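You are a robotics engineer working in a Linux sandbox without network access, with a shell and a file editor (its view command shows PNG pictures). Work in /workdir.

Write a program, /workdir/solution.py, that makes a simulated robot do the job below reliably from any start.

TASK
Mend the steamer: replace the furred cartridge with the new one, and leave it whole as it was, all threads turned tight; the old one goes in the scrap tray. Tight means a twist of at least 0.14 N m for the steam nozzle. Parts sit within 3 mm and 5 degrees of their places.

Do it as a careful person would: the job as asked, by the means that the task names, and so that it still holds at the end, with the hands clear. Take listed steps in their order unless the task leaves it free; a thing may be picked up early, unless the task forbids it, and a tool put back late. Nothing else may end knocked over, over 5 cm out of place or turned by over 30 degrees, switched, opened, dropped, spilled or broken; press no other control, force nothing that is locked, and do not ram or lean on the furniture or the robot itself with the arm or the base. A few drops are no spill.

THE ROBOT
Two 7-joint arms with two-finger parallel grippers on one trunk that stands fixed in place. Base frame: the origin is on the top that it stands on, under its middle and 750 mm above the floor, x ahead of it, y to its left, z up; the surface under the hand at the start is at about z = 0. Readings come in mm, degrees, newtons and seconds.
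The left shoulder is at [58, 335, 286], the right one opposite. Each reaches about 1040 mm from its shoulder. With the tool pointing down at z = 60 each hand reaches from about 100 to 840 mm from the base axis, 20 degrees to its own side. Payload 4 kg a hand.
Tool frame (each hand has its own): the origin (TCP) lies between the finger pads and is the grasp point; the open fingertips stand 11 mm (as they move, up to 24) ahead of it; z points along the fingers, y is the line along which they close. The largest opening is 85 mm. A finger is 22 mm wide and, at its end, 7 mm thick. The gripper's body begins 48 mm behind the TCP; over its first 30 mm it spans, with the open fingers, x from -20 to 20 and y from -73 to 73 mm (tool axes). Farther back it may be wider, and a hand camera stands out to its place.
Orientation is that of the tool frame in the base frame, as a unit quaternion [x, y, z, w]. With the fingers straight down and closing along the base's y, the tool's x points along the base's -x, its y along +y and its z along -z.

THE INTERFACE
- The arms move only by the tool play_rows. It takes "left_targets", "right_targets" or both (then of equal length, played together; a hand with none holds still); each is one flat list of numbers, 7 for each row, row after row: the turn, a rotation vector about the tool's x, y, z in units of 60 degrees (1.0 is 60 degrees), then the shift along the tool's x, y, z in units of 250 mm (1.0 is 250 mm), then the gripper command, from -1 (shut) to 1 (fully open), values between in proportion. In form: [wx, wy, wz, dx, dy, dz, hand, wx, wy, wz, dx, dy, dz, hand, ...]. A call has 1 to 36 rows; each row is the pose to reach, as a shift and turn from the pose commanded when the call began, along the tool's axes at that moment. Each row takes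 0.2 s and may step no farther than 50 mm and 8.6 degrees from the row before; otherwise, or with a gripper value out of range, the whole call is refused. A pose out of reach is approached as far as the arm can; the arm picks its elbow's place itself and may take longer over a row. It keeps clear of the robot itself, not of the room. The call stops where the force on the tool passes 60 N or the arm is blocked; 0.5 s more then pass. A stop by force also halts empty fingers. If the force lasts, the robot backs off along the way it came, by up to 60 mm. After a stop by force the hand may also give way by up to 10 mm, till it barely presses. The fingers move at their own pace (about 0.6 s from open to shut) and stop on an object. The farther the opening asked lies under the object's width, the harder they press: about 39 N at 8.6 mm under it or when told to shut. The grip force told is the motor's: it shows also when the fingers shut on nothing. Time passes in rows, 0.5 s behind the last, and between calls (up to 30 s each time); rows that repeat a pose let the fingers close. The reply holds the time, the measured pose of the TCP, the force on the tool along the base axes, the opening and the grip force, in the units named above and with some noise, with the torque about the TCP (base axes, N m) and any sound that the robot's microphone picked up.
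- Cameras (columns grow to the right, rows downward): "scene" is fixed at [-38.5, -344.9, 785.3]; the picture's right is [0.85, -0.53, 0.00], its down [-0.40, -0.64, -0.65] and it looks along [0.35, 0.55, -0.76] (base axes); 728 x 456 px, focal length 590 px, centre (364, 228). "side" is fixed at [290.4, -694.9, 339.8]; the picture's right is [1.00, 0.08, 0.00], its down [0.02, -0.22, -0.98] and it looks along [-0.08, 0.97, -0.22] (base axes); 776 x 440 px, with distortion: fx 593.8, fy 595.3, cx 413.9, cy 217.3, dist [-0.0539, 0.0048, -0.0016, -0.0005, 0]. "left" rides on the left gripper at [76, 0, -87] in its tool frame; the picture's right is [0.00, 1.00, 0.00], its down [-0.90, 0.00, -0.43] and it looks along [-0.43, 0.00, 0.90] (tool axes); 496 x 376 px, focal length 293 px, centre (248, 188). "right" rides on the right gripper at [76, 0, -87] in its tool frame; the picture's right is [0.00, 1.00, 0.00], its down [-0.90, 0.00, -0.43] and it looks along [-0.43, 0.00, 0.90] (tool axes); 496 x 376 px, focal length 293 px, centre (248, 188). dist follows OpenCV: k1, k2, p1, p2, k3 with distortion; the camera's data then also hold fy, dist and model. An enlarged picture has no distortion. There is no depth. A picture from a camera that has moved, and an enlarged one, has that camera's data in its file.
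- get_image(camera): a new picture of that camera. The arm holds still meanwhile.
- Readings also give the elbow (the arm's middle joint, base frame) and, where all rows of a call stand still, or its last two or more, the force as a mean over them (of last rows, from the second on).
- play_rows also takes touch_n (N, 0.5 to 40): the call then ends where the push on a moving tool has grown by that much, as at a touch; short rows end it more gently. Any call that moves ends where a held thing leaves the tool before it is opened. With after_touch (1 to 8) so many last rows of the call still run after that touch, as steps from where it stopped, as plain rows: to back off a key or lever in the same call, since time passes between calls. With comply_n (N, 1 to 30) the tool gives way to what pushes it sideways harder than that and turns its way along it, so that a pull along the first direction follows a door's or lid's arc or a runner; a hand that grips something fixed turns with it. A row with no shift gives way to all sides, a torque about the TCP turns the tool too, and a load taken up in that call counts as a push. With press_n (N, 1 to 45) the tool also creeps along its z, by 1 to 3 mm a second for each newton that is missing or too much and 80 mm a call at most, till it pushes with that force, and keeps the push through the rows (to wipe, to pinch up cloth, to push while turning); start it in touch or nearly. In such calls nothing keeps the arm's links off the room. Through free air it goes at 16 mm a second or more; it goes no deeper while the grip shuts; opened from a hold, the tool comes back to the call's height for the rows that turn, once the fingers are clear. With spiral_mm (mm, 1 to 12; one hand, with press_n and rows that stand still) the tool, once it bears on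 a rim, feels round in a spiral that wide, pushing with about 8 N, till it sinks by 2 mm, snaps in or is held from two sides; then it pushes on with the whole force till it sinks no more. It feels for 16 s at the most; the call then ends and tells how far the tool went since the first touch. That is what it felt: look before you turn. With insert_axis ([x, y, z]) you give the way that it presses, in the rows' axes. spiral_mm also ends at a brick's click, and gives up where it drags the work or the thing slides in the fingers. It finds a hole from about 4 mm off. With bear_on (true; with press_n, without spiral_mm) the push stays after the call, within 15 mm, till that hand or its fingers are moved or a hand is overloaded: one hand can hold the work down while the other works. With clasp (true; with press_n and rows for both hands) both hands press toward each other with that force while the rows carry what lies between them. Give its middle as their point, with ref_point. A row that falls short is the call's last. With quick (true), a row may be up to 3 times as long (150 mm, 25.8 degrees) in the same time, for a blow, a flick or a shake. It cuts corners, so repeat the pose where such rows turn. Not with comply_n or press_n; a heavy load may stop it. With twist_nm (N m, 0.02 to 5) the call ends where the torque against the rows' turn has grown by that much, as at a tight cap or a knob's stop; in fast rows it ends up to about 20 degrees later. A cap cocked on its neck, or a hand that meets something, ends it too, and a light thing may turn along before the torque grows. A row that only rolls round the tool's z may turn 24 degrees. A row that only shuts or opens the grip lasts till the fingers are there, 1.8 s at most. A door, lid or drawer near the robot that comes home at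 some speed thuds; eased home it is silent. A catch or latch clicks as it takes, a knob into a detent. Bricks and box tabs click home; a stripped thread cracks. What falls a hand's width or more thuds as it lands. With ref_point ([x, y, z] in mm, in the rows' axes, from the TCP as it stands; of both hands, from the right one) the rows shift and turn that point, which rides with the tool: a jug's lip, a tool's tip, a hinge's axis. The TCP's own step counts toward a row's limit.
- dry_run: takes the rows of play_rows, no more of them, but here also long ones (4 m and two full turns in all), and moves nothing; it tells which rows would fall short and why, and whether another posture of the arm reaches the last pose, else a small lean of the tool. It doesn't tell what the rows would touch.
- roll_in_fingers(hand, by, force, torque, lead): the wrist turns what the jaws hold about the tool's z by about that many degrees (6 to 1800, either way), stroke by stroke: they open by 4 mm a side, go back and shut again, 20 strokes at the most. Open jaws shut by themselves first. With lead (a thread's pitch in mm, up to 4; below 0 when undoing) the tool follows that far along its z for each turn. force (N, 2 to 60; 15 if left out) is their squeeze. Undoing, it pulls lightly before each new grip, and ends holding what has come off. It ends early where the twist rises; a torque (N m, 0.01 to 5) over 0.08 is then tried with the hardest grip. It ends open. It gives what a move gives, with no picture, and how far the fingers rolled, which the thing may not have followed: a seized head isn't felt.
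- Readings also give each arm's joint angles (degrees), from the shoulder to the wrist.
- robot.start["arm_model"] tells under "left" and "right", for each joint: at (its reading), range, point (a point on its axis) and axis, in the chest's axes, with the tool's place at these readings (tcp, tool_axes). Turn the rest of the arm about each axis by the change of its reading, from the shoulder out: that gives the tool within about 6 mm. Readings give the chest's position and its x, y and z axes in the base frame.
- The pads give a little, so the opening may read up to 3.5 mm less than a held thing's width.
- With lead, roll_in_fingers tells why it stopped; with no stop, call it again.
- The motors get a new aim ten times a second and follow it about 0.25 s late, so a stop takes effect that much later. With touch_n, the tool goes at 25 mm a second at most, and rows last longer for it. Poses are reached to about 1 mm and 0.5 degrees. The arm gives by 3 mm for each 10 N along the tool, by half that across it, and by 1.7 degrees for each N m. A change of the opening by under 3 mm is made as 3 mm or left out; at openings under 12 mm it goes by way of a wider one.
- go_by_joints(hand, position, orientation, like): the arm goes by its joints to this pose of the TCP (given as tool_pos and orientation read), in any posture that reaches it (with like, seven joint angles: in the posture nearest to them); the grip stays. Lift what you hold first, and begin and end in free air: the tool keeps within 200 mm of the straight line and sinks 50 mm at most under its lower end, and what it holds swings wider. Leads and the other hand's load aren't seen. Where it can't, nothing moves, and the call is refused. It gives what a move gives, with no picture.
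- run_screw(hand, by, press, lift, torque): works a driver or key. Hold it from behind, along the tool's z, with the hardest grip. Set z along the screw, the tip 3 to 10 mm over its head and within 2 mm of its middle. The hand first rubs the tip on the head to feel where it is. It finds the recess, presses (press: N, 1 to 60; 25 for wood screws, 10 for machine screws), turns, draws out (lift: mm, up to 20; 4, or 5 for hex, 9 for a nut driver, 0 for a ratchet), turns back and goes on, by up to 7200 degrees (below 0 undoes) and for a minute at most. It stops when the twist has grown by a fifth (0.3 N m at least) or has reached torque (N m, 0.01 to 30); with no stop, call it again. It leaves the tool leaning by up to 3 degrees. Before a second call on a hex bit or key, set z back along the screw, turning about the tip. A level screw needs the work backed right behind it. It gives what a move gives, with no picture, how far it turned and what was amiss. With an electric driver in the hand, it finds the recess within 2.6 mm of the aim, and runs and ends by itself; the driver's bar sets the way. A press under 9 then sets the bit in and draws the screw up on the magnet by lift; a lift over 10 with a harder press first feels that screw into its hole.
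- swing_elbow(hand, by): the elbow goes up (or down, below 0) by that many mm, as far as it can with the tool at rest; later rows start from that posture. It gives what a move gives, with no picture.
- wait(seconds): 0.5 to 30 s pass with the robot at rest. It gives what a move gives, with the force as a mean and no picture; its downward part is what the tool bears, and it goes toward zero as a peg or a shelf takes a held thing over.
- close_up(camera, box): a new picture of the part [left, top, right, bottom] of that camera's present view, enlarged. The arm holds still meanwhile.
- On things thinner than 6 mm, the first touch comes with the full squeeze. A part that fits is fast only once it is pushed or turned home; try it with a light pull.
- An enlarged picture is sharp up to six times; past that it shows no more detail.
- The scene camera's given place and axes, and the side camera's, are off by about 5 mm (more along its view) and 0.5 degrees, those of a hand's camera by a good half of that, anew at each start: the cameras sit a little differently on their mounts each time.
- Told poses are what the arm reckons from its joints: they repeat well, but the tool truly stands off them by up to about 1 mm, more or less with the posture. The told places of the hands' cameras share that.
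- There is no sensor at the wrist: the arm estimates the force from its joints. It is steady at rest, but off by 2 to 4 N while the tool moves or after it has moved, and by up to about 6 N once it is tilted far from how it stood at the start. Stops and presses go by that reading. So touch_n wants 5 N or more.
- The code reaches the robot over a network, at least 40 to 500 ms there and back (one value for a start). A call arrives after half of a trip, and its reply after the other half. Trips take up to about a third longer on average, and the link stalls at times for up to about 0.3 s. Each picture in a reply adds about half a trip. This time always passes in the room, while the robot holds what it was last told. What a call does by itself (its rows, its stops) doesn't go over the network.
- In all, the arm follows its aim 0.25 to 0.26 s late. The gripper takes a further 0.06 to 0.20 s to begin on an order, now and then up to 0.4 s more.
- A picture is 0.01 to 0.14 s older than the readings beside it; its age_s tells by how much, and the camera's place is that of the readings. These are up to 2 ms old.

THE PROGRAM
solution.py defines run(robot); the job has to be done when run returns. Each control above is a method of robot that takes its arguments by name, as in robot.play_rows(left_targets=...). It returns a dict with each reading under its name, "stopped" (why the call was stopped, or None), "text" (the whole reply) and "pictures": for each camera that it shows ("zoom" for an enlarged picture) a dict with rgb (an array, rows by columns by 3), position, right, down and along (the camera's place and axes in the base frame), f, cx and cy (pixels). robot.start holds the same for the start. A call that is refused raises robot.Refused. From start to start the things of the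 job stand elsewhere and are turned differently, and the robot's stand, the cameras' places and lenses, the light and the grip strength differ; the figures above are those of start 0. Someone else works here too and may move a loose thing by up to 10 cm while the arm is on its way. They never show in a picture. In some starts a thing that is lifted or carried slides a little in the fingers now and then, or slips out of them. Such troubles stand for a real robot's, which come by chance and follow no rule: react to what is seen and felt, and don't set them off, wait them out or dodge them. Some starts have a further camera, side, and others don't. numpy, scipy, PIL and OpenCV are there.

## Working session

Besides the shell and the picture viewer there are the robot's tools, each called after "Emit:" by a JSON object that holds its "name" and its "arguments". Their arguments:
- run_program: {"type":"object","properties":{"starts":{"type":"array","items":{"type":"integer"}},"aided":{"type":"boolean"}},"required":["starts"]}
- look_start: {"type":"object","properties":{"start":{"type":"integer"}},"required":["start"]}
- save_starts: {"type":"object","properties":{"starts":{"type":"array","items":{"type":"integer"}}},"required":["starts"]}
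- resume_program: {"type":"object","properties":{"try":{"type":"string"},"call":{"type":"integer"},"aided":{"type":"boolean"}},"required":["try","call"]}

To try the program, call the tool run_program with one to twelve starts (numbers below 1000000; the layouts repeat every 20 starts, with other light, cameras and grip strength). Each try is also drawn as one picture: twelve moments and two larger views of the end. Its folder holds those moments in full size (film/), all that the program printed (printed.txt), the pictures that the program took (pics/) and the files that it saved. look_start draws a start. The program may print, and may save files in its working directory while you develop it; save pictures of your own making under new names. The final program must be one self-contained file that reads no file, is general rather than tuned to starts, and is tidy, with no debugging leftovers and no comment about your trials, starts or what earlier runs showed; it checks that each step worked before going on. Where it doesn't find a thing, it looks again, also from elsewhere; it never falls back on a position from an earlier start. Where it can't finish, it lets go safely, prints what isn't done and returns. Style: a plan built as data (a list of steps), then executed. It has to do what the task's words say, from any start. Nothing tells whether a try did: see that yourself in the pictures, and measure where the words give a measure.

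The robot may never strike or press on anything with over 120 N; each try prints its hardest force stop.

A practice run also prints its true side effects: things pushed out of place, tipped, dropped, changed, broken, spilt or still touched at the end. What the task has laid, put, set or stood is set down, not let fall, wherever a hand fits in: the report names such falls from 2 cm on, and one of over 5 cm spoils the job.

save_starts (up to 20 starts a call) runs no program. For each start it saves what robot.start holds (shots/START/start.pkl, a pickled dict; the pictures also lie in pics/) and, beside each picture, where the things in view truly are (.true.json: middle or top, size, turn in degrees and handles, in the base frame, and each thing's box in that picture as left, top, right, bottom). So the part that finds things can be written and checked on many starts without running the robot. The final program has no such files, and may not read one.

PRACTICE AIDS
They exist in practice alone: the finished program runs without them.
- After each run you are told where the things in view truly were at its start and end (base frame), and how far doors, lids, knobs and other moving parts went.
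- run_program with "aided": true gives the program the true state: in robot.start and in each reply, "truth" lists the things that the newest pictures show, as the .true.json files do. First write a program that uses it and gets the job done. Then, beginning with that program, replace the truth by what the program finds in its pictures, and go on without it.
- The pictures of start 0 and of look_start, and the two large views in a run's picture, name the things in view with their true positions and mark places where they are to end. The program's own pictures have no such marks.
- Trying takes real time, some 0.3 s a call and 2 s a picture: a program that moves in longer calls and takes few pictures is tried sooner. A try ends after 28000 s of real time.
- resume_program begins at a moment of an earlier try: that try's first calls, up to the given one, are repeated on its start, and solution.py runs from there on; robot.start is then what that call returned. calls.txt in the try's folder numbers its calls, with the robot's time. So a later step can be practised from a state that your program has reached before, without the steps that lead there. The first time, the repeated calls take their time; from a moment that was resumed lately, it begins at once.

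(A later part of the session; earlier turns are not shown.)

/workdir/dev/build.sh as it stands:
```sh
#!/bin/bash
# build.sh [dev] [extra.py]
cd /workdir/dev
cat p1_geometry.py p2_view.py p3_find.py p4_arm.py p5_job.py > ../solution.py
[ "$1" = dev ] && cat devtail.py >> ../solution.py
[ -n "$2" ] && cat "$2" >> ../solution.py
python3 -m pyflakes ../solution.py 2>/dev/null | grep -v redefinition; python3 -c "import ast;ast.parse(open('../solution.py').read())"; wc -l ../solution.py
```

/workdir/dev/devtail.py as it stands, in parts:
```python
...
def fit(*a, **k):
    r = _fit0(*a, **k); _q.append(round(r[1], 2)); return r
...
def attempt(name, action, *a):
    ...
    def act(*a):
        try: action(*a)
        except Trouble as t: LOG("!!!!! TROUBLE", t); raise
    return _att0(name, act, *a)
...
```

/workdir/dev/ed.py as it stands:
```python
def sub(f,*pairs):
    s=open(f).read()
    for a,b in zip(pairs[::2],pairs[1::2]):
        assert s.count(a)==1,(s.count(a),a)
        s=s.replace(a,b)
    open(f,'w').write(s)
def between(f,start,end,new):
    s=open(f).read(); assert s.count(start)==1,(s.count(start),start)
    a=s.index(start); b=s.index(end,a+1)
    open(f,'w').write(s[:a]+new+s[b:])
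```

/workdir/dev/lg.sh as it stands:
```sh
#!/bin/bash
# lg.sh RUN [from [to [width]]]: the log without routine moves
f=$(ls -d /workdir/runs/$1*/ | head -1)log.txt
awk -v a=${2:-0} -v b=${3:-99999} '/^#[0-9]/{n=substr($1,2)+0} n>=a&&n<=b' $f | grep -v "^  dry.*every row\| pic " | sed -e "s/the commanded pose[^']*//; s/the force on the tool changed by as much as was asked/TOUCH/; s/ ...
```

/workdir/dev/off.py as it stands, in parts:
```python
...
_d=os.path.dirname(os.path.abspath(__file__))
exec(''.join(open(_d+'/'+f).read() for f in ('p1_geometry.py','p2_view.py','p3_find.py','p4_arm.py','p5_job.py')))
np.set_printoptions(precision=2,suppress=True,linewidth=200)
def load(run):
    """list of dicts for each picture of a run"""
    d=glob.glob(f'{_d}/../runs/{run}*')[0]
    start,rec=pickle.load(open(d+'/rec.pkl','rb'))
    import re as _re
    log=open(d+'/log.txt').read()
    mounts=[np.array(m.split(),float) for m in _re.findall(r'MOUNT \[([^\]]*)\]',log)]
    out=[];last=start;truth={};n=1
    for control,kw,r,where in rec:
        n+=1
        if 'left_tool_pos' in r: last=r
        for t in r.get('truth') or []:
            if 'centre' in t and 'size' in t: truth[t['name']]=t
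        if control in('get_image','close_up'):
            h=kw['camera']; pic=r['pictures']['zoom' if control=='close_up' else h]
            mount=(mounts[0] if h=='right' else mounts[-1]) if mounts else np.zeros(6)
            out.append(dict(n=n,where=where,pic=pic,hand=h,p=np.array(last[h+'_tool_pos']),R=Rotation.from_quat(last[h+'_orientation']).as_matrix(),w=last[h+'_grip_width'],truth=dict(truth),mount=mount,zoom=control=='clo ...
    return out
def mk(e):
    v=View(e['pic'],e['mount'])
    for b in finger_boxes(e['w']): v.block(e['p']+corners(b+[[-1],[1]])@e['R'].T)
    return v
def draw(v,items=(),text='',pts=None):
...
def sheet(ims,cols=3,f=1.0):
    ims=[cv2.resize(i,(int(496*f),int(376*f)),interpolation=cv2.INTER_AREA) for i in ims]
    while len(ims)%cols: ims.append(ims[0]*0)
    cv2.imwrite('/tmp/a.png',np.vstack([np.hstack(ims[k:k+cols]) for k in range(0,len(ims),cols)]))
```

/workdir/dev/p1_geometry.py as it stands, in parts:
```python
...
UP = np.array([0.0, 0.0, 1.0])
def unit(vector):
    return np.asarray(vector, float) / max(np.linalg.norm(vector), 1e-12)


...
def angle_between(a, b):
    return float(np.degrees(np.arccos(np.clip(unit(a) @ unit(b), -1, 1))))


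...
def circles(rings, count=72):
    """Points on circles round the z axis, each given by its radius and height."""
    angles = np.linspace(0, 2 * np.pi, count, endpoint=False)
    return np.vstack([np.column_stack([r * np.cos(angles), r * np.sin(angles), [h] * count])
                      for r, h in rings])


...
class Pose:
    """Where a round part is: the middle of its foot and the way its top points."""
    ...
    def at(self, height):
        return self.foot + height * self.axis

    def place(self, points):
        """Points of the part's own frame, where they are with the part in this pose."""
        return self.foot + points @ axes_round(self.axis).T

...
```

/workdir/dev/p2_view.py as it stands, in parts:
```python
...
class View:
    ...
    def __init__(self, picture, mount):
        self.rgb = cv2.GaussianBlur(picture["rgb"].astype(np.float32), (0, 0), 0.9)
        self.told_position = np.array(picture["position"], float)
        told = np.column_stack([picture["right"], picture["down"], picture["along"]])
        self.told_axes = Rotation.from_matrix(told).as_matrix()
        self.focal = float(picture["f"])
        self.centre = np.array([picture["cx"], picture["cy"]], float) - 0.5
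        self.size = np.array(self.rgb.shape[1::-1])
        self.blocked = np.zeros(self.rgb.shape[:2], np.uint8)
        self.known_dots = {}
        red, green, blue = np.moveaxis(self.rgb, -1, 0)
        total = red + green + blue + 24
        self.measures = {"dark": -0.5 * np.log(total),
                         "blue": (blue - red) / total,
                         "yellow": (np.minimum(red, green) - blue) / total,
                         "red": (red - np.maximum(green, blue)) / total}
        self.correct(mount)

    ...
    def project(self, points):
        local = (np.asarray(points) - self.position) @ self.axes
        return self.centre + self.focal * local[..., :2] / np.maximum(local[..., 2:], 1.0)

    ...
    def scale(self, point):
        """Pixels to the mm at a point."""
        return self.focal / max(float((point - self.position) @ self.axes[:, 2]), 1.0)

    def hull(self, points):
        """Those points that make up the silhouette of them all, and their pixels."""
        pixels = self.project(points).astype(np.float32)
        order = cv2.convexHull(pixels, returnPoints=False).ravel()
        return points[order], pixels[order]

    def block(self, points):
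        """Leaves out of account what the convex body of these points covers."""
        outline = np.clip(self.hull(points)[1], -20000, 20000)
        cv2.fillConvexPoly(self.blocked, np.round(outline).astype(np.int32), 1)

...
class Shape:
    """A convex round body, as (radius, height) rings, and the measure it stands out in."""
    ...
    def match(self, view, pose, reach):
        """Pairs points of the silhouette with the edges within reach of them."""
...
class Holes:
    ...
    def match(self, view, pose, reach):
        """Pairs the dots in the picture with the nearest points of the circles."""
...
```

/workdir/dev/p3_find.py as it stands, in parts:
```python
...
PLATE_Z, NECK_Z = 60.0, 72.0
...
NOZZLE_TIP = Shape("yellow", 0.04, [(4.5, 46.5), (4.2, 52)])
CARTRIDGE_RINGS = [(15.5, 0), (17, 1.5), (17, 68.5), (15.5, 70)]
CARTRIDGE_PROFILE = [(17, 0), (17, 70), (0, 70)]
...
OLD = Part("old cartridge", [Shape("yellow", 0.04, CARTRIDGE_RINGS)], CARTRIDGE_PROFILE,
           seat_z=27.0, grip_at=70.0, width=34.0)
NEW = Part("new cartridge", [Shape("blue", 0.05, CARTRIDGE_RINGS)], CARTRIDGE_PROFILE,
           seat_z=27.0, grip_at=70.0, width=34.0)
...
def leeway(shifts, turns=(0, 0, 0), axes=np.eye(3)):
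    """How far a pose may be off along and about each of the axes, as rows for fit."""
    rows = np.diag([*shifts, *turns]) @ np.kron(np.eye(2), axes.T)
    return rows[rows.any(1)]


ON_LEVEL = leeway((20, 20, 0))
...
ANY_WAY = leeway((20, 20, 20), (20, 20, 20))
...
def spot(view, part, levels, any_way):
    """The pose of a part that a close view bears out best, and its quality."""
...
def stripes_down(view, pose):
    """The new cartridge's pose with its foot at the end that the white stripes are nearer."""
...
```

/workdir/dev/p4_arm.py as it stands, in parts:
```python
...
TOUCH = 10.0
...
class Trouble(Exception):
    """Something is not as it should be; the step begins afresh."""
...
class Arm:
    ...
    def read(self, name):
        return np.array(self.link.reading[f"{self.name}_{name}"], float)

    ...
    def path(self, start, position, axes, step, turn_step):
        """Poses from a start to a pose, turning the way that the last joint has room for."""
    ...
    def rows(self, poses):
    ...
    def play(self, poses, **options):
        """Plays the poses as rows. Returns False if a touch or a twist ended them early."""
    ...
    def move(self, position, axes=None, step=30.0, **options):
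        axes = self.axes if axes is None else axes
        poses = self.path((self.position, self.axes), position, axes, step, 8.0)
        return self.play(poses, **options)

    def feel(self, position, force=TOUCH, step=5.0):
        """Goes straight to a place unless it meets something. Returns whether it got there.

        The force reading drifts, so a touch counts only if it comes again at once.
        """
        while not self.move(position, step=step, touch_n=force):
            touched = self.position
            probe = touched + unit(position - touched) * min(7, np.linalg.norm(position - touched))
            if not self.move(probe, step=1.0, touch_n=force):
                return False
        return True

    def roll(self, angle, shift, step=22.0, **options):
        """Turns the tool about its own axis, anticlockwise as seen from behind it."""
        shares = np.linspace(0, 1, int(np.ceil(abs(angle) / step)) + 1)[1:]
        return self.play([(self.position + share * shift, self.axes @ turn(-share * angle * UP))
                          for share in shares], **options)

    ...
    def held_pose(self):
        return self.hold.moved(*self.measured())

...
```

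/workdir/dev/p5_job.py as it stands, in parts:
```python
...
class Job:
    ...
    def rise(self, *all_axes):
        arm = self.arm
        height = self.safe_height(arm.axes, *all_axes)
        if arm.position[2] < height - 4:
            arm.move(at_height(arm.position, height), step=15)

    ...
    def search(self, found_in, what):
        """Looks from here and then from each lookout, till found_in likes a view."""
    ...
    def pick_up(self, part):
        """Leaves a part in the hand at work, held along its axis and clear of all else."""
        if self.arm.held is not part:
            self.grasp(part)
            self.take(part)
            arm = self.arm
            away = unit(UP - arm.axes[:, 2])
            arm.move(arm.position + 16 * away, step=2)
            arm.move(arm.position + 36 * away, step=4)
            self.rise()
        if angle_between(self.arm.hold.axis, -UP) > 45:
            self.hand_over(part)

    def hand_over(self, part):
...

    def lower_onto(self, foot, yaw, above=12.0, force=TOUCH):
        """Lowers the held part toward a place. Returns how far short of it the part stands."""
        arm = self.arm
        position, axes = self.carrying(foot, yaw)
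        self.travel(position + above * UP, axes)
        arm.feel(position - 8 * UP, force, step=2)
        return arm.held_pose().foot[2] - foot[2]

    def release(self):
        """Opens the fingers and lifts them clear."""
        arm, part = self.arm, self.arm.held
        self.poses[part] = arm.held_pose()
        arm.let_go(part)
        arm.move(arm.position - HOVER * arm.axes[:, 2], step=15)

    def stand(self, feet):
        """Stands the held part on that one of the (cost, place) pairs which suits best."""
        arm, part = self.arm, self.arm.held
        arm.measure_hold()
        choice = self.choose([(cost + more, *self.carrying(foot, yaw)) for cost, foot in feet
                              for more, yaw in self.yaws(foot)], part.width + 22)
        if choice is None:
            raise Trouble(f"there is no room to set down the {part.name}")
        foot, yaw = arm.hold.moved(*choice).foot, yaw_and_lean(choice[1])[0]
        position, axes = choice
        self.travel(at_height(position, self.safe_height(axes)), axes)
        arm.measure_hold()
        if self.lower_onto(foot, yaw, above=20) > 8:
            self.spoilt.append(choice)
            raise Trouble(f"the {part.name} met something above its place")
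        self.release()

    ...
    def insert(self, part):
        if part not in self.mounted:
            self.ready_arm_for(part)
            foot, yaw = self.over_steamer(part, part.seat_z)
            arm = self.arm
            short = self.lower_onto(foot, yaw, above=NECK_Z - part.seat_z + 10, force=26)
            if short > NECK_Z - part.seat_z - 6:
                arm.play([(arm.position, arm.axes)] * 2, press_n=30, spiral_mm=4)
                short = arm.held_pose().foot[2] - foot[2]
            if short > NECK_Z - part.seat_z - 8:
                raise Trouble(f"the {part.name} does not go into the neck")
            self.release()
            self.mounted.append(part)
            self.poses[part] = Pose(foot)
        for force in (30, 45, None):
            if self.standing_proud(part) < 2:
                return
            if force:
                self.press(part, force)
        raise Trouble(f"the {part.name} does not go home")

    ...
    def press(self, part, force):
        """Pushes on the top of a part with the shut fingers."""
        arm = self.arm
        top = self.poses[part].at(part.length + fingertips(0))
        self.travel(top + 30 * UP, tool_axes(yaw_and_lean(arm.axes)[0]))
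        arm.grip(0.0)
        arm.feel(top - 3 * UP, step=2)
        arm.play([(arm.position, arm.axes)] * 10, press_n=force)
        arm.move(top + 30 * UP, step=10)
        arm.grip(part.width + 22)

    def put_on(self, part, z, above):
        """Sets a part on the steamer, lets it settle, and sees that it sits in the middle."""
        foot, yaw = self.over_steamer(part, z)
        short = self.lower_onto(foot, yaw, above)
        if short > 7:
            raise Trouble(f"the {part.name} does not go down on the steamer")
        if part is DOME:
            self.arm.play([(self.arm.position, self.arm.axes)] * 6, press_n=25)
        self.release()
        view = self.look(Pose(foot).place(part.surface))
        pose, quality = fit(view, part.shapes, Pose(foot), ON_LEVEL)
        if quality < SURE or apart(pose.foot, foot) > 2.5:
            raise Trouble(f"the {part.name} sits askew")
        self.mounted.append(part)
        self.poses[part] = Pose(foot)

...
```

View /tmp/a.png

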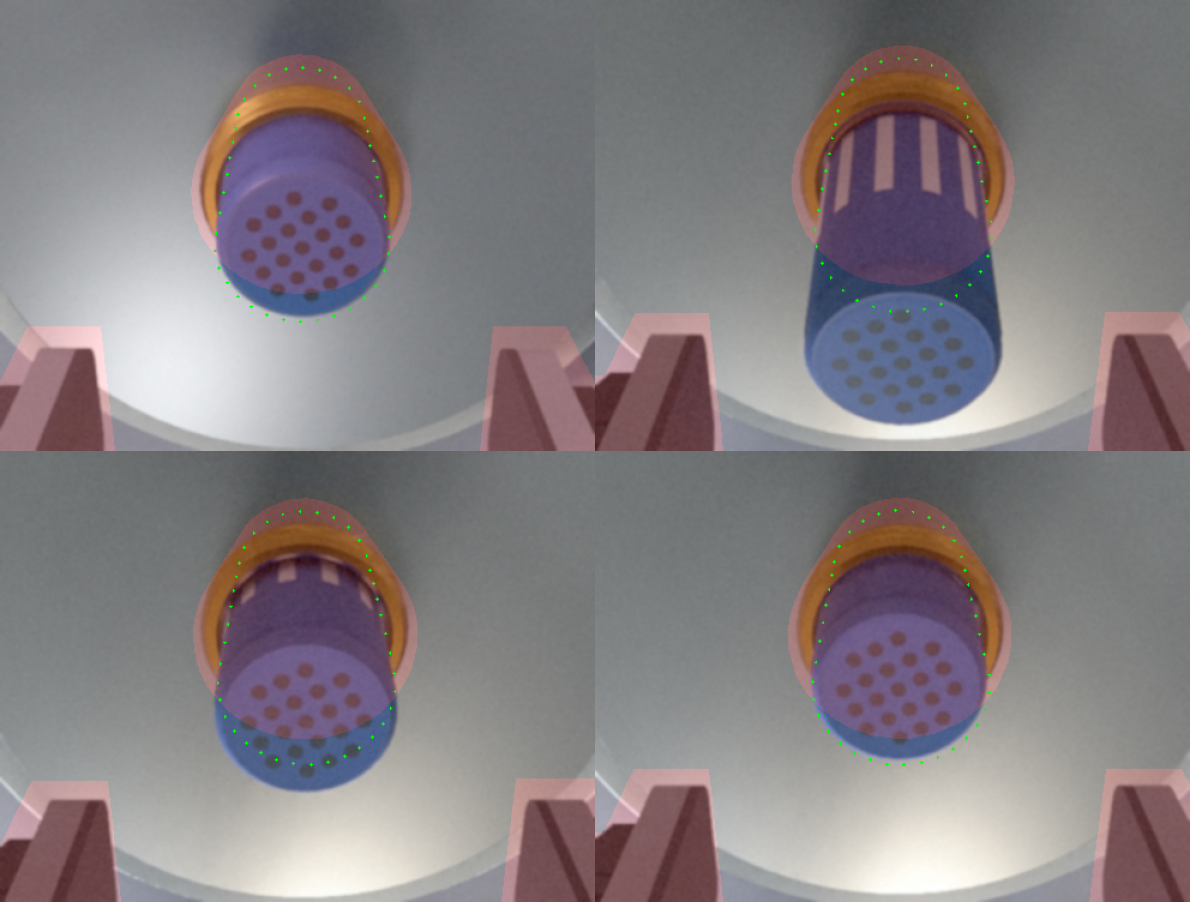

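```bash
cd /workdir; dev/lg.sh 015_start3 0 9999 250 | awk '/push the new/{f=1} /screw the nozzle on/{f=0} f' | grep -v "^#.*\(rise\|rest\|calibrate\|line_up\)" | tail -42
```

```text
#156 pick_up>hand_over l t=292.8 p=[379.8 183.6 278.4] e=[-0.31 0.08 -0.26] y=-90 l=[-45.15 -0.42] F=[ 0.3 -2.8 1. ] Tz=-0.16 w=56.3 q7=-46 
#157 hand_over>feel l t=295.3 p=[380.4 151.6 246.8] e=[ 0.01 -0.05 -0.09] y=-90 l=[-45.23 -0.33] F=[ 0.5 -2.6 0.7] Tz=-0.18 w=56.3 q7=-43 {'touch_n': 10.0} 
#158 shut_on>grip l t=297.1 p=[380.2 151.7 247.1] e=[-0.19 0.06 0.22] y=-90 l=[-45.23 -0.33] F=[-0.1 -3.5 1.1] Tz=0.01 w=33.6 q7=-43 
#159 let_go>grip r t=298.3 p=[379.9 109.7 215.4] e=[-0.07 -0.25 0.32] y=-90 l=[43.77 -0.28] F=[-1.3 1.9 0.6] Tz=-0.1 w=56.3 q7=-4 
#160 pick_up>hand_over r t=300.2 p=[379.9 54.2 272.4] e=[-0.01 -0.2 -0.25] y=-90 l=[43.84 -0.2 ] F=[ 0.5 0.9 -1.6] Tz=0.11 w=56.3 q7=3 
#165 measure_steamer>travel l t=313.9 p=[239.5 -26. 193.5] e=[ 0.82 -0.33 -0.64] y=116 l=[ 0. -0.] F=[ 2. -1.1 0.4] Tz=-0.04 w=33.6 q7=1 
 SIGHT base True 2 0.78 0.78 [255.91 -61.65 36. ] tilt=0.0 TRUE c=[257.0, -61.0, 36.0] tilt=0 yaw=-94.0
 HOLD new cartridge 1 0.77 [ 0.32 0.22 70.13] [-0. 0. -1.] -> [-4.08 0.12 73.43] [ 0.06 0.01 -1. ] [238.37 -24.41 155. ] tilt=3.5 TRUE c=[241.0, -27.0, 158.0] tilt=1 yaw=54.0
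#169 lower_onto>travel l t=316.9 p=[256.6 -61.1 197.8] e=[ 0.42 -0.08 -0.68] y=116 l=[-3.36 -1.29] F=[-1.2 -2.1 -1.1] Tz=-0.05 w=33.6 q7=2 
#170 travel>feel l t=319.4 p=[256.1 -61.3 155. ] e=[-0.08 -0.28 -0.54] y=116 l=[-3.3 -1.19] F=[ 1.6 -1.1 1.9] Tz=0.0 w=33.6 q7=2 {'touch_n': 10.0} 
#171 lower_onto>feel l t=323.1 p=[256.6 -61. 141.4] e=[ 0.42 0.02 48.86] y=116 l=[-3.36 -1.29] F=[-1.1 -0.6 1.8] Tz=-0.19 w=33.6 q7=2 {'touch_n': 26} ["row15: TOUCH; 's line, as far along as the tool got"]
#172 lower_onto>feel l t=325.3 p=[256.7 -60.9 141.3] e=[0.16 0.1 6.9 ] y=116 l=[-3.68 -1.36] F=[-0.7 1.8 13.1] Tz=-0.14 w=33.6 q7=2 {'touch_n': 26} 
#173 lower_onto>feel l t=328.8 p=[257.4 -60.4 127.8] e=[ 1.22 0.62 35.26] y=116 l=[-3.36 -1.29] F=[-0.8 1.2 0.2] Tz=0.02 w=33.6 q7=2 {'touch_n': 26} ["row14: TOUCH; 's line, as far along as the tool got"]
#174 lower_onto>feel l t=331.0 p=[256.7 -60. 125.5] e=[-0.46 0.52 4.69] y=116 l=[-3.45 -1.64] F=[-2.2 4.1 11.1] Tz=0.03 w=33.6 q7=1 {'touch_n': 26} 
#175 lower_onto>feel l t=334.7 p=[255.4 -57.7 107.6] e=[-0.78 3.32 15.06] y=116 l=[-2.92 -1.02] F=[-1.6 0.3 2.2] Tz=0.18 w=33.6 q7=1 {'touch_n': 26} ["row15: TOUCH; 's line, as far along as the tool got"]
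#176 lower_onto>feel l t=336.9 p=[255.4 -57.7 107.6] e=[-0.35 1.5 6.83] y=116 l=[-2.92 -1.02] F=[-3.1 6.6 17.6] Tz=0.09 w=33.6 q7=1 {'touch_n': 26} 
#177 lower_onto>feel l t=338.6 p=[255.4 -57.9 107.5] e=[-0.78 3.12 14.96] y=116 l=[-2.77 -0.98] F=[-6.1 14.8 35.3] Tz=0.16 w=33.6 q7=1 {'touch_n': 26} 
#178 lower_onto>feel l t=340.7 p=[256.4 -60.3 101.4] e=[ 0.64 -0.97 0.74] y=116 l=[-2.83 -1.08] F=[-6.4 12.8 34.3] Tz=0.2 w=33.6 q7=1 {'touch_n': 26} 
#179 lower_onto>feel l t=342.4 p=[257.5 -62.3 95.8] e=[ 1.32 -1.28 3.26] y=116 l=[-2.69 -1.3 ] F=[-6.6 14.4 40.8] Tz=0.18 w=33.6 q7=1 {'touch_n': 26} 
#180 let_go>grip l t=344.2 p=[257.5 -62.2 95.8] e=[ 1.32 -1.18 3.26] y=116 l=[-2.63 -1.2 ] F=[-2.4 0.8 2.1] Tz=0.2 w=56.3 q7=1 
#181 insert>release l t=346.0 p=[255.3 -60.4 147.7] e=[ -0.73 -1.41 -18.01] y=116 l=[-3.06 -0.8 ] F=[-1.1 -1.5 -0.1] Tz=0.02 w=56.3 q7=1 
#182 measure_steamer>travel l t=346.9 p=[256. -61.9 165. ] e=[ 0.09 -0.25 0. ] y=116 l=[ 0.27 -0.44] F=[0.6 0. 0.3] Tz=-0.11 w=56.3 q7=0 
 SIGHT base True 1 0.93 0.93 [256.06 -61.54 36. ] tilt=0.0 TRUE c=[257.0, -61.0, 36.0] tilt=0 yaw=-94.0
 PROUD 35.88138233496896 [0.38, 0.32, 0.36, 0.6] TRUE c=[255.0, -57.0, 90.0] tilt=10 yaw=54.0
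#185 press>travel l t=348.6 p=[256.4 -61.8 186.8] e=[ 0.34 -0.26 -0.08] y=116 l=[ 0.11 -0.47] F=[-0.7 -0.2 -0.3] Tz=-0.2 w=56.3 q7=0 
#186 press>grip l t=350.2 p=[256.4 -61.8 186.7] e=[ 0.34 -0.26 -0.18] y=116 l=[ 0.27 -0.44] F=[-0.5 -0.1 -0.2] Tz=-0.18 w=0.0 q7=0 
#187 press>feel l t=354.3 p=[256.5 -61.7 154. ] e=[ 0.44 -0.16 0.12] y=116 l=[ 0.27 -0.44] F=[-0.7 -2.2 3. ] Tz=0.2 w=0.0 q7=-0 {'touch_n': 10.0} 
#188 insert>press l t=357.0 p=[259.4 -68.6 130.2] e=[ 3.34 -7.06 -23.68] y=116 l=[-1.08 -1.08] F=[ 2. -6.7 19.3] Tz=-0.01 w=0.0 q7=-0 {'press_n': 30} 
#189 insert>press l t=359.0 p=[253.8 -55.4 175.8] e=[ -2.26 6.14 -11.08] y=116 l=[ 0.11 -0.47] F=[ 0.6 -2.3 -0.8] Tz=-0.04 w=0.0 q7=-0 
#190 press>grip l t=360.3 p=[253.8 -55.3 175.3] e=[ 0. 0.1 -0.5] y=116 l=[ 0.27 -0.44] F=[ 0.2 -2.4 -0.3] Tz=-0.08 w=56.0 q7=-0 
#191 measure_steamer>travel l t=361.3 p=[256.2 -62. 171. ] e=[ 0.14 -0.46 0.03] y=116 l=[-0.06 -0.1 ] F=[-1.7 0.3 0.9] Tz=0.02 w=56.0 q7=-0 
 SIGHT base True 1 0.91 0.91 [256.29 -61.5 36. ] tilt=0.0 TRUE c=[257.0, -61.0, 36.0] tilt=0 yaw=-94.0
 PROUD 10.37855656781663 [0.67, 0.68, 0.68, 0.41] TRUE c=[257.0, -60.0, 71.0] tilt=2 yaw=54.0
#194 press>travel l t=362.9 p=[256.1 -61.8 161.3] e=[-0.19 -0.3 -0.08] y=116 l=[-0.06 -0.1 ] F=[-0.1 -0.2 2. ] Tz=-0.1 w=56.0 q7=-0 
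#195 press>grip l t=364.5 p=[256.3 -61.9 161.5] e=[ 0.01 -0.4 0.12] y=116 l=[0.28 0.23] F=[ 0.9 -0.4 0. ] Tz=-0.08 w=0.0 q7=-0 
#196 press>feel l t=368.6 p=[256. -61.9 130.2] e=[-0.29 -0.4 1.82] y=116 l=[0.12 0.19] F=[-3. -0.2 5.8] Tz=0.06 w=0.0 q7=-0 {'touch_n': 10.0} 
#197 insert>press l t=371.4 p=[257.4 -64.3 120.7] e=[ 1.11 -2.8 -7.68] y=116 l=[-0.22 -0.13] F=[-4.1 5.4 44.5] Tz=0.15 w=0.0 q7=-1 {'press_n': 45} 
#198 insert>press l t=373.1 p=[255.4 -59.2 139.5] e=[ -0.89 2.3 -21.88] y=116 l=[0.12 0.19] F=[-0.8 -0.5 -1.4] Tz=0.02 w=0.0 q7=-1 
#199 press>grip l t=374.6 p=[255.4 -59.3 139.7] e=[ 0. -0.1 0.2] y=116 l=[0.18 0.29] F=[-0.7 -0.6 -1.4] Tz=0.01 w=56.0 q7=-1 
#200 measure_steamer>travel l t=375.5 p=[256. -61.9 165.9] e=[-0.29 -0.4 0.9 ] y=116 l=[-0.16 -0.04] F=[ 0.4 -0.5 -2.3] Tz=0.16 w=56.0 q7=-1 
 SIGHT base True 1 0.93 0.93 [256.07 -61.53 36. ] tilt=0.0 TRUE c=[257.0, -61.0, 36.0] tilt=0 yaw=-94.0
 PROUD -1.7081369608305792 [0.63, 0.63, 0.34, 0.34] TRUE c=[258.0, -61.0, 62.0] tilt=0 yaw=54.0
```

```bash
cd /workdir/dev; cat > t9.py <<'E'
from off import *
ims=[]
for run in('015_start0','015_start3'):
    for e in load(run):
        if e['where'].endswith('measure_hold') and ('insert' in e['where'] or 'scrap' in e['where']):
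            new='insert' in e['where']; part=NEW if new else OLD
            t=e['truth']['new cartridge' if new else 'furred cartridge']; v=mk(e)
            print(run,e['n'],e['where'][-40:],t['centre'],t['tilt'],e['R'].T@(t['centre']-e['p']))
            ax=-e['R'][:,2]
            ims.append(draw(v,[(part.shapes,Pose(np.array(t['centre'])-35*ax,ax))] if 'hand_over' not in e['where'] else [],f"{run} {e['n']}"))
sheet(ims[:8],4,1.0)
E
python t9.py
```

```text
015_start0 110 scrap>stand>measure_hold [344.0, 235.0, 158.0] 0 [-0.75 -0.47 35.6 ]
015_start0 113 scrap>stand>measure_hold [365.0, 287.0, 159.0] 0 [ 0.67 -0.93 34.71]
015_start0 142 insert>over_steamer>measure_hold [250.0, -118.0, 159.0] 0 [ 1.03 -0.28 34.8 ]
015_start3 103 scrap>stand>measure_hold [346.0, 256.0, 158.0] 0 [ 0.68 -0.42 34.9 ]
015_start3 106 scrap>stand>measure_hold [367.0, 301.0, 158.0] 1 [-0.45 -0.09 34.5 ]
015_start3 149 r_steamer>pick_up>hand_over>measure_hold [294.0, 150.0, 141.0] 90 [18.48  0.83  8.59]
015_start3 155 r_steamer>pick_up>hand_over>measure_hold [380.0, 128.0, 221.0] 46 [17.49  0.03  8.8 ]
015_start3 167 insert>over_steamer>measure_hold [241.0, -27.0, 158.0] 1 [ 1.56 -0.9  35.5 ]
```

View /tmp/a.png

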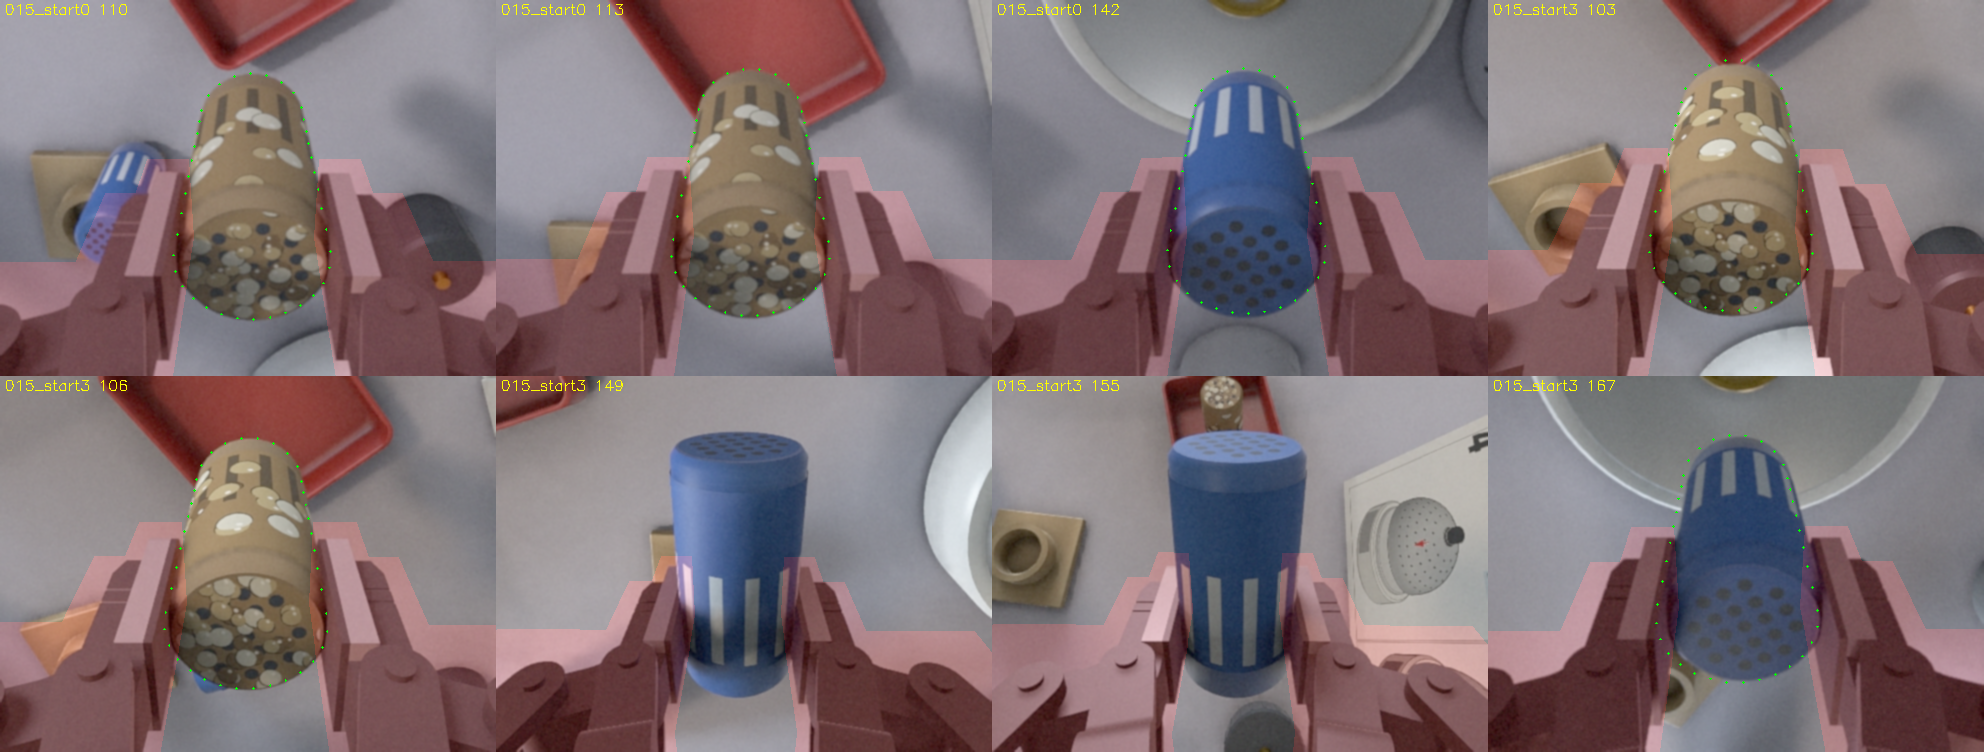

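```bash
cd /workdir/dev; cat > /tmp/e.py <<'E'
import sys; sys.path.insert(0,'/workdir/dev')
from ed import *
sub('p2_view.py','''        self.measures = {"dark": -0.5 * np.log(total),
                         "blue": (blue - red) / total,
''','''        blueness = (blue - red) / total
        self.measures = {"dark": -0.5 * np.log(total),
                         "blue": 0.15 * np.tanh((blueness - np.median(blueness)) / 0.15),
''')
E
python /tmp/e.py; cat > t8.py <<'E'
from off import *
from scipy.spatial import ConvexHull
def sd(v,sh,pose,pix):
    h=v.hull(pose.place(sh.points))[0]; P=v.project(h); eq=ConvexHull(P).equations
    return (pix@eq[:,:2].T+eq[:,2]).max(1)/v.scale(pose.at(35))
for part,name in((NEW,'new cartridge'),(OLD,'furred cartridge')):
  E=[]
  for run in('015_start0','015_start3'):
    for e in load(run):
        t=e['truth'].get(name)
        if not (e['zoom'] and t) or 'survey' in e['where'] or 'hand_over' in e['where']: continue
        if ('insert' if part is NEW else 'scrap') not in e['where'] or 'calibrate' in e['where']: continue
        c=np.array(t['centre']); v=mk(e)
        if 55<c[2]<100 and 'proud' not in e['where'][-6:]: continue
        if np.abs(v.project(c)-v.size/2).max()>100 or t['tilt'] not in(0,1,90): continue
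        if 'proud' in e['where']: v.block(Pose(c-[0,0,35]).place(circles([(19,-3),(24,45)])))
        p0=Pose(c-[0,0,35])
        if t['tilt']==90:
            p,q=spot(v,part,[0],True); p0=stripes_down(v,p); ax=unit(p0.axis*[1,1,0]); p0=Pose(c-35*ax,ax)
        p,q=fit(v,part.shapes,p0,ON_LEVEL)
        if q<0.5: continue
        E.append((v,p0,p.foot-p0.foot,e['where'][-25:]))
  mkS=lambda a:Shape(part.shapes[0].measure,part.shapes[0].contrast,[(a[0],a[5]),(a[1],a[2]),(a[1],a[3]),(a[4],70+a[6])])
  a=np.array([15.5,17,1.5,68.5,15.5,0,0.]); a0=a.copy(); xy=np.array([d for v,p,d,w in E])
  for it in range(2):
    M=[mkS(a).match(v,Pose(p.foot+d,p.axis),2).pixels for (v,p,_,w),d in zip(E,xy)]
    def res(x):
        S=mkS(x[:7]); out=[x[7:]*2.0,(x[:7]-a0)*[.3,.3,.3,.3,.3,3,3]]
        for (v,p,_,w),d,m in zip(E,x[7:].reshape(-1,3),M): out.append(sd(v,S,Pose(p.foot+d,p.axis),m))
        return np.concatenate(out)
    r=least_squares(res,np.r_[a,xy.ravel()],loss='soft_l1',f_scale=.3,max_nfev=12)
    a,xy=r.x[:7],r.x[7:].reshape(-1,3)
  print(name,a,r.cost)
  for (v,p,_,w),d in zip(E,xy):
    fr=leeway((.2,.2,10)) if 'proud' in w else ANY_WAY
    p1,q1=fit(v,part.shapes,p,fr); p2,q=fit(v,[mkS(a)],p,fr)
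    print(w,'| old',p1.at(35)-p.at(35),round(angle_between(p1.axis,p.axis),1),round(q1,2),'| new',p2.at(35)-p.at(35),round(angle_between(p2.axis,p.axis),1),round(q,2))
E
python t8.py
```

```text
new cartridge [16.3  17.18  2.22 67.61 15.51 -0.13 -0.  ] 25.93648020472706
ady_arm_for>line_up>sight | old [0.28 0.97 1.4 ] 0.9 0.97 | new [0.09 0.34 0.53] 0.1 0.98
ady_arm_for>line_up>sight | old [0.41 0.72 1.5 ] 0.8 0.97 | new [0.2  0.09 0.5 ] 0.1 0.98
ck_up>grasp>line_up>sight | old [0.3  0.68 1.5 ] 0.8 0.98 | new [0.09 0.05 0.49] 0.1 0.99
eamer>pick_up>grasp>sight | old [0.08 0.91 1.6 ] 1.1 0.93 | new [-0.09  0.29  0.86] 0.4 0.96
over_steamer>measure_hold | old [-0.36  0.45  1.42] 1.0 0.95 | new [-1.02 -0.55 -0.03] 0.5 0.98
insert>standing_proud | old [-0.28  0.23 -1.36] 0.0 0.97 | new [-0.28  0.22 -0.85] 0.0 1.0
ady_arm_for>line_up>sight | old [-0.53  0.24  1.82] 4.9 1.0 | new [-0.56  0.19  0.27] 3.7 0.97
ck_up>grasp>line_up>sight | old [-0.92  0.6   1.56] 3.4 1.0 | new [-0.86  0.62  0.44] 3.1 1.0
eamer>pick_up>grasp>sight | old [-0.23  0.49  1.52] 2.7 0.96 | new [-0.34  0.47  0.85] 2.4 0.96
over_steamer>measure_hold | old [-1.52 -0.44 -0.56] 1.5 0.98 | new [-2.    0.4  -1.73] 0.3 0.98
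insert>standing_proud | old [-0.47 -0.25 -0.4 ] 0.0 0.73 | new [-0.51 -0.27  0.2 ] 0.0 0.87
furred cartridge [15.5  17.17  2.29 68.04 15.77 -0.    0.06] 15.282926533360806
scrap>stand>measure_hold | old [0.02 0.02 0.2 ] 0.6 1.0 | new [-0.27 -0.69 -1.  ] 0.4 1.0
scrap>stand>measure_hold | old [-0.55 -0.81 -0.87] 1.6 0.95 | new [-0.88 -1.38 -2.01] 2.2 0.97
crap>check_scrapped>sight | old [0.05 1.3  2.67] 1.1 0.84 | new [-0.2   0.7   1.41] 0.6 0.9
scrap>stand>measure_hold | old [-0.14 -0.22  1.14] 1.4 1.0 | new [-0.48 -1.02 -0.13] 0.5 0.98
scrap>stand>measure_hold | old [0.63 0.5  0.8 ] 0.9 1.0 | new [ 0.3  -0.08 -0.32] 1.5 1.0
crap>check_scrapped>sight | old [0.49 0.58 2.88] 1.1 0.94 | new [0.22 0.03 1.72] 0.6 0.96
```

```bash
cd /workdir/dev; cat > /tmp/e.py <<'E'
import sys; sys.path.insert(0,'/workdir/dev')
from ed import *
sub('p3_find.py','CARTRIDGE_RINGS = [(15.5, 0), (17, 1.5), (17, 68.5), (15.5, 70)]','CARTRIDGE_RINGS = [(16.2, 0), (17.2, 2.2), (17.2, 67.7), (15.6, 70)]')
between('p5_job.py','            arm = self.arm\n            short = self.lower_onto(foot, yaw, above=NECK_Z','            self.release()',
'''            arm, depth = self.arm, NECK_Z - part.seat_z
            if self.lower_onto(foot, yaw, above=depth + 10) > depth - 6:
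                arm.bear(30, rows=2, spiral_mm=4)
            if arm.held_pose().foot[2] > NECK_Z - 6:
                raise Trouble(f"the {part.name} does not go into the neck")
            arm.bear(30, rows=15)
''')
sub('p5_job.py','''        arm.play([(arm.position, arm.axes)] * 10, press_n=force)
''','''        arm.bear(force, rows=10)
''','''            self.arm.play([(self.arm.position, self.arm.axes)] * 6, press_n=25)
''','''            self.arm.bear(25, rows=6)
''','above=12.0, force=TOUCH):','above):','arm.feel(position - 8 * UP, force, step=2)','arm.feel(position - 8 * UP, step=2)',
'''            arm.move(arm.position + 36 * away, step=4)
''','''            arm.move(arm.position + 36 * away, step=4)
            if arm.read("contact_force")[2] < -15:
                arm.feel(arm.position - 52 * away, step=2)
                raise Trouble(f"the {part.name} is stuck")
''')
sub('p4_arm.py','    def feel(self, position, force=TOUCH, step=5.0):','    def feel(self, position, step=5.0):',
'step=step, touch_n=force)','step=step, touch_n=TOUCH)','step=1.0, touch_n=force)','step=1.0, touch_n=TOUCH)',
'    def roll(self','''    def bear(self, force, rows, **options):
        """Pushes along the tool's axis with a force, for the time of so many rows."""
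        self.play([(self.position, self.axes)] * rows, press_n=force, **options)

    def roll(self''')
E
python /tmp/e.py; ./build.sh dev
cat > sm.py <<'E'
"""sm.py RUNNO: one short summary for each try of a run"""
import glob,sys,re,os
import numpy as np
for d in sorted(glob.glob(f'/workdir/runs/{sys.argv[1]}_start*'),key=lambda s:int(s.split('start')[-1])):
    L=open(d+'/log.txt').read().split('\n'); out=[]
    def F(l): return np.array(re.search(r'F=\[([^\]]*)\]',l).group(1).split(),float)
    pull=[F(l)[2] for l in L if 'scrap>pick_up ' in l and 'F=' in l][:1]
    lat=[np.hypot(*F(l)[:2]) for l in L if 'wind>roll' in l and 'F=' in l] or [0]
    tw=[l.split()[1] for l in L if 'TWIST' in l]
    pr=[f"{float(l.split()[1]):.1f}" for l in L if 'PROUD' in l]
    yaw=re.findall(r'(?:MOUNT|SIGHT base).*yaw=(-?\d+)','\n'.join(L))
    t=re.findall(r' t=([\d.]+)','\n'.join(L))[-1]
    print(os.path.basename(d),'t',t,'pull',*pull,'lat %.1f'%max(lat),'tw',*tw[-4:],'proud',*pr,'yaw',*yaw[:1],*yaw[-1:],'spiral' if any('spiral_mm' in l for l in L) else '','HO' if any('hand_over' in l for l in L) else '',*re.findall(r'heard: (\w+)','\n'.join(L)))
    n=''
    for l in L:
        if l[:1]=='#': n=l.split()[0]
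        if 'TROUBLE' in l or 'Error' in l: print('    ',n,l[:150].replace('!!!!! TROUBLE',''))
E
python sm.py 015
```

```text
1490 ../solution.py
015_start0 t 438.5 pull -9.9 lat 0.0 tw proud -2.4 yaw -104 -25   pop snap
     #217  the fingers shut to 0 mm, not on the dome
015_start3 t 563.0 pull -11.5 lat 0.0 tw proud 35.9 10.4 -1.7 yaw -94 -94  HO pop snap
```

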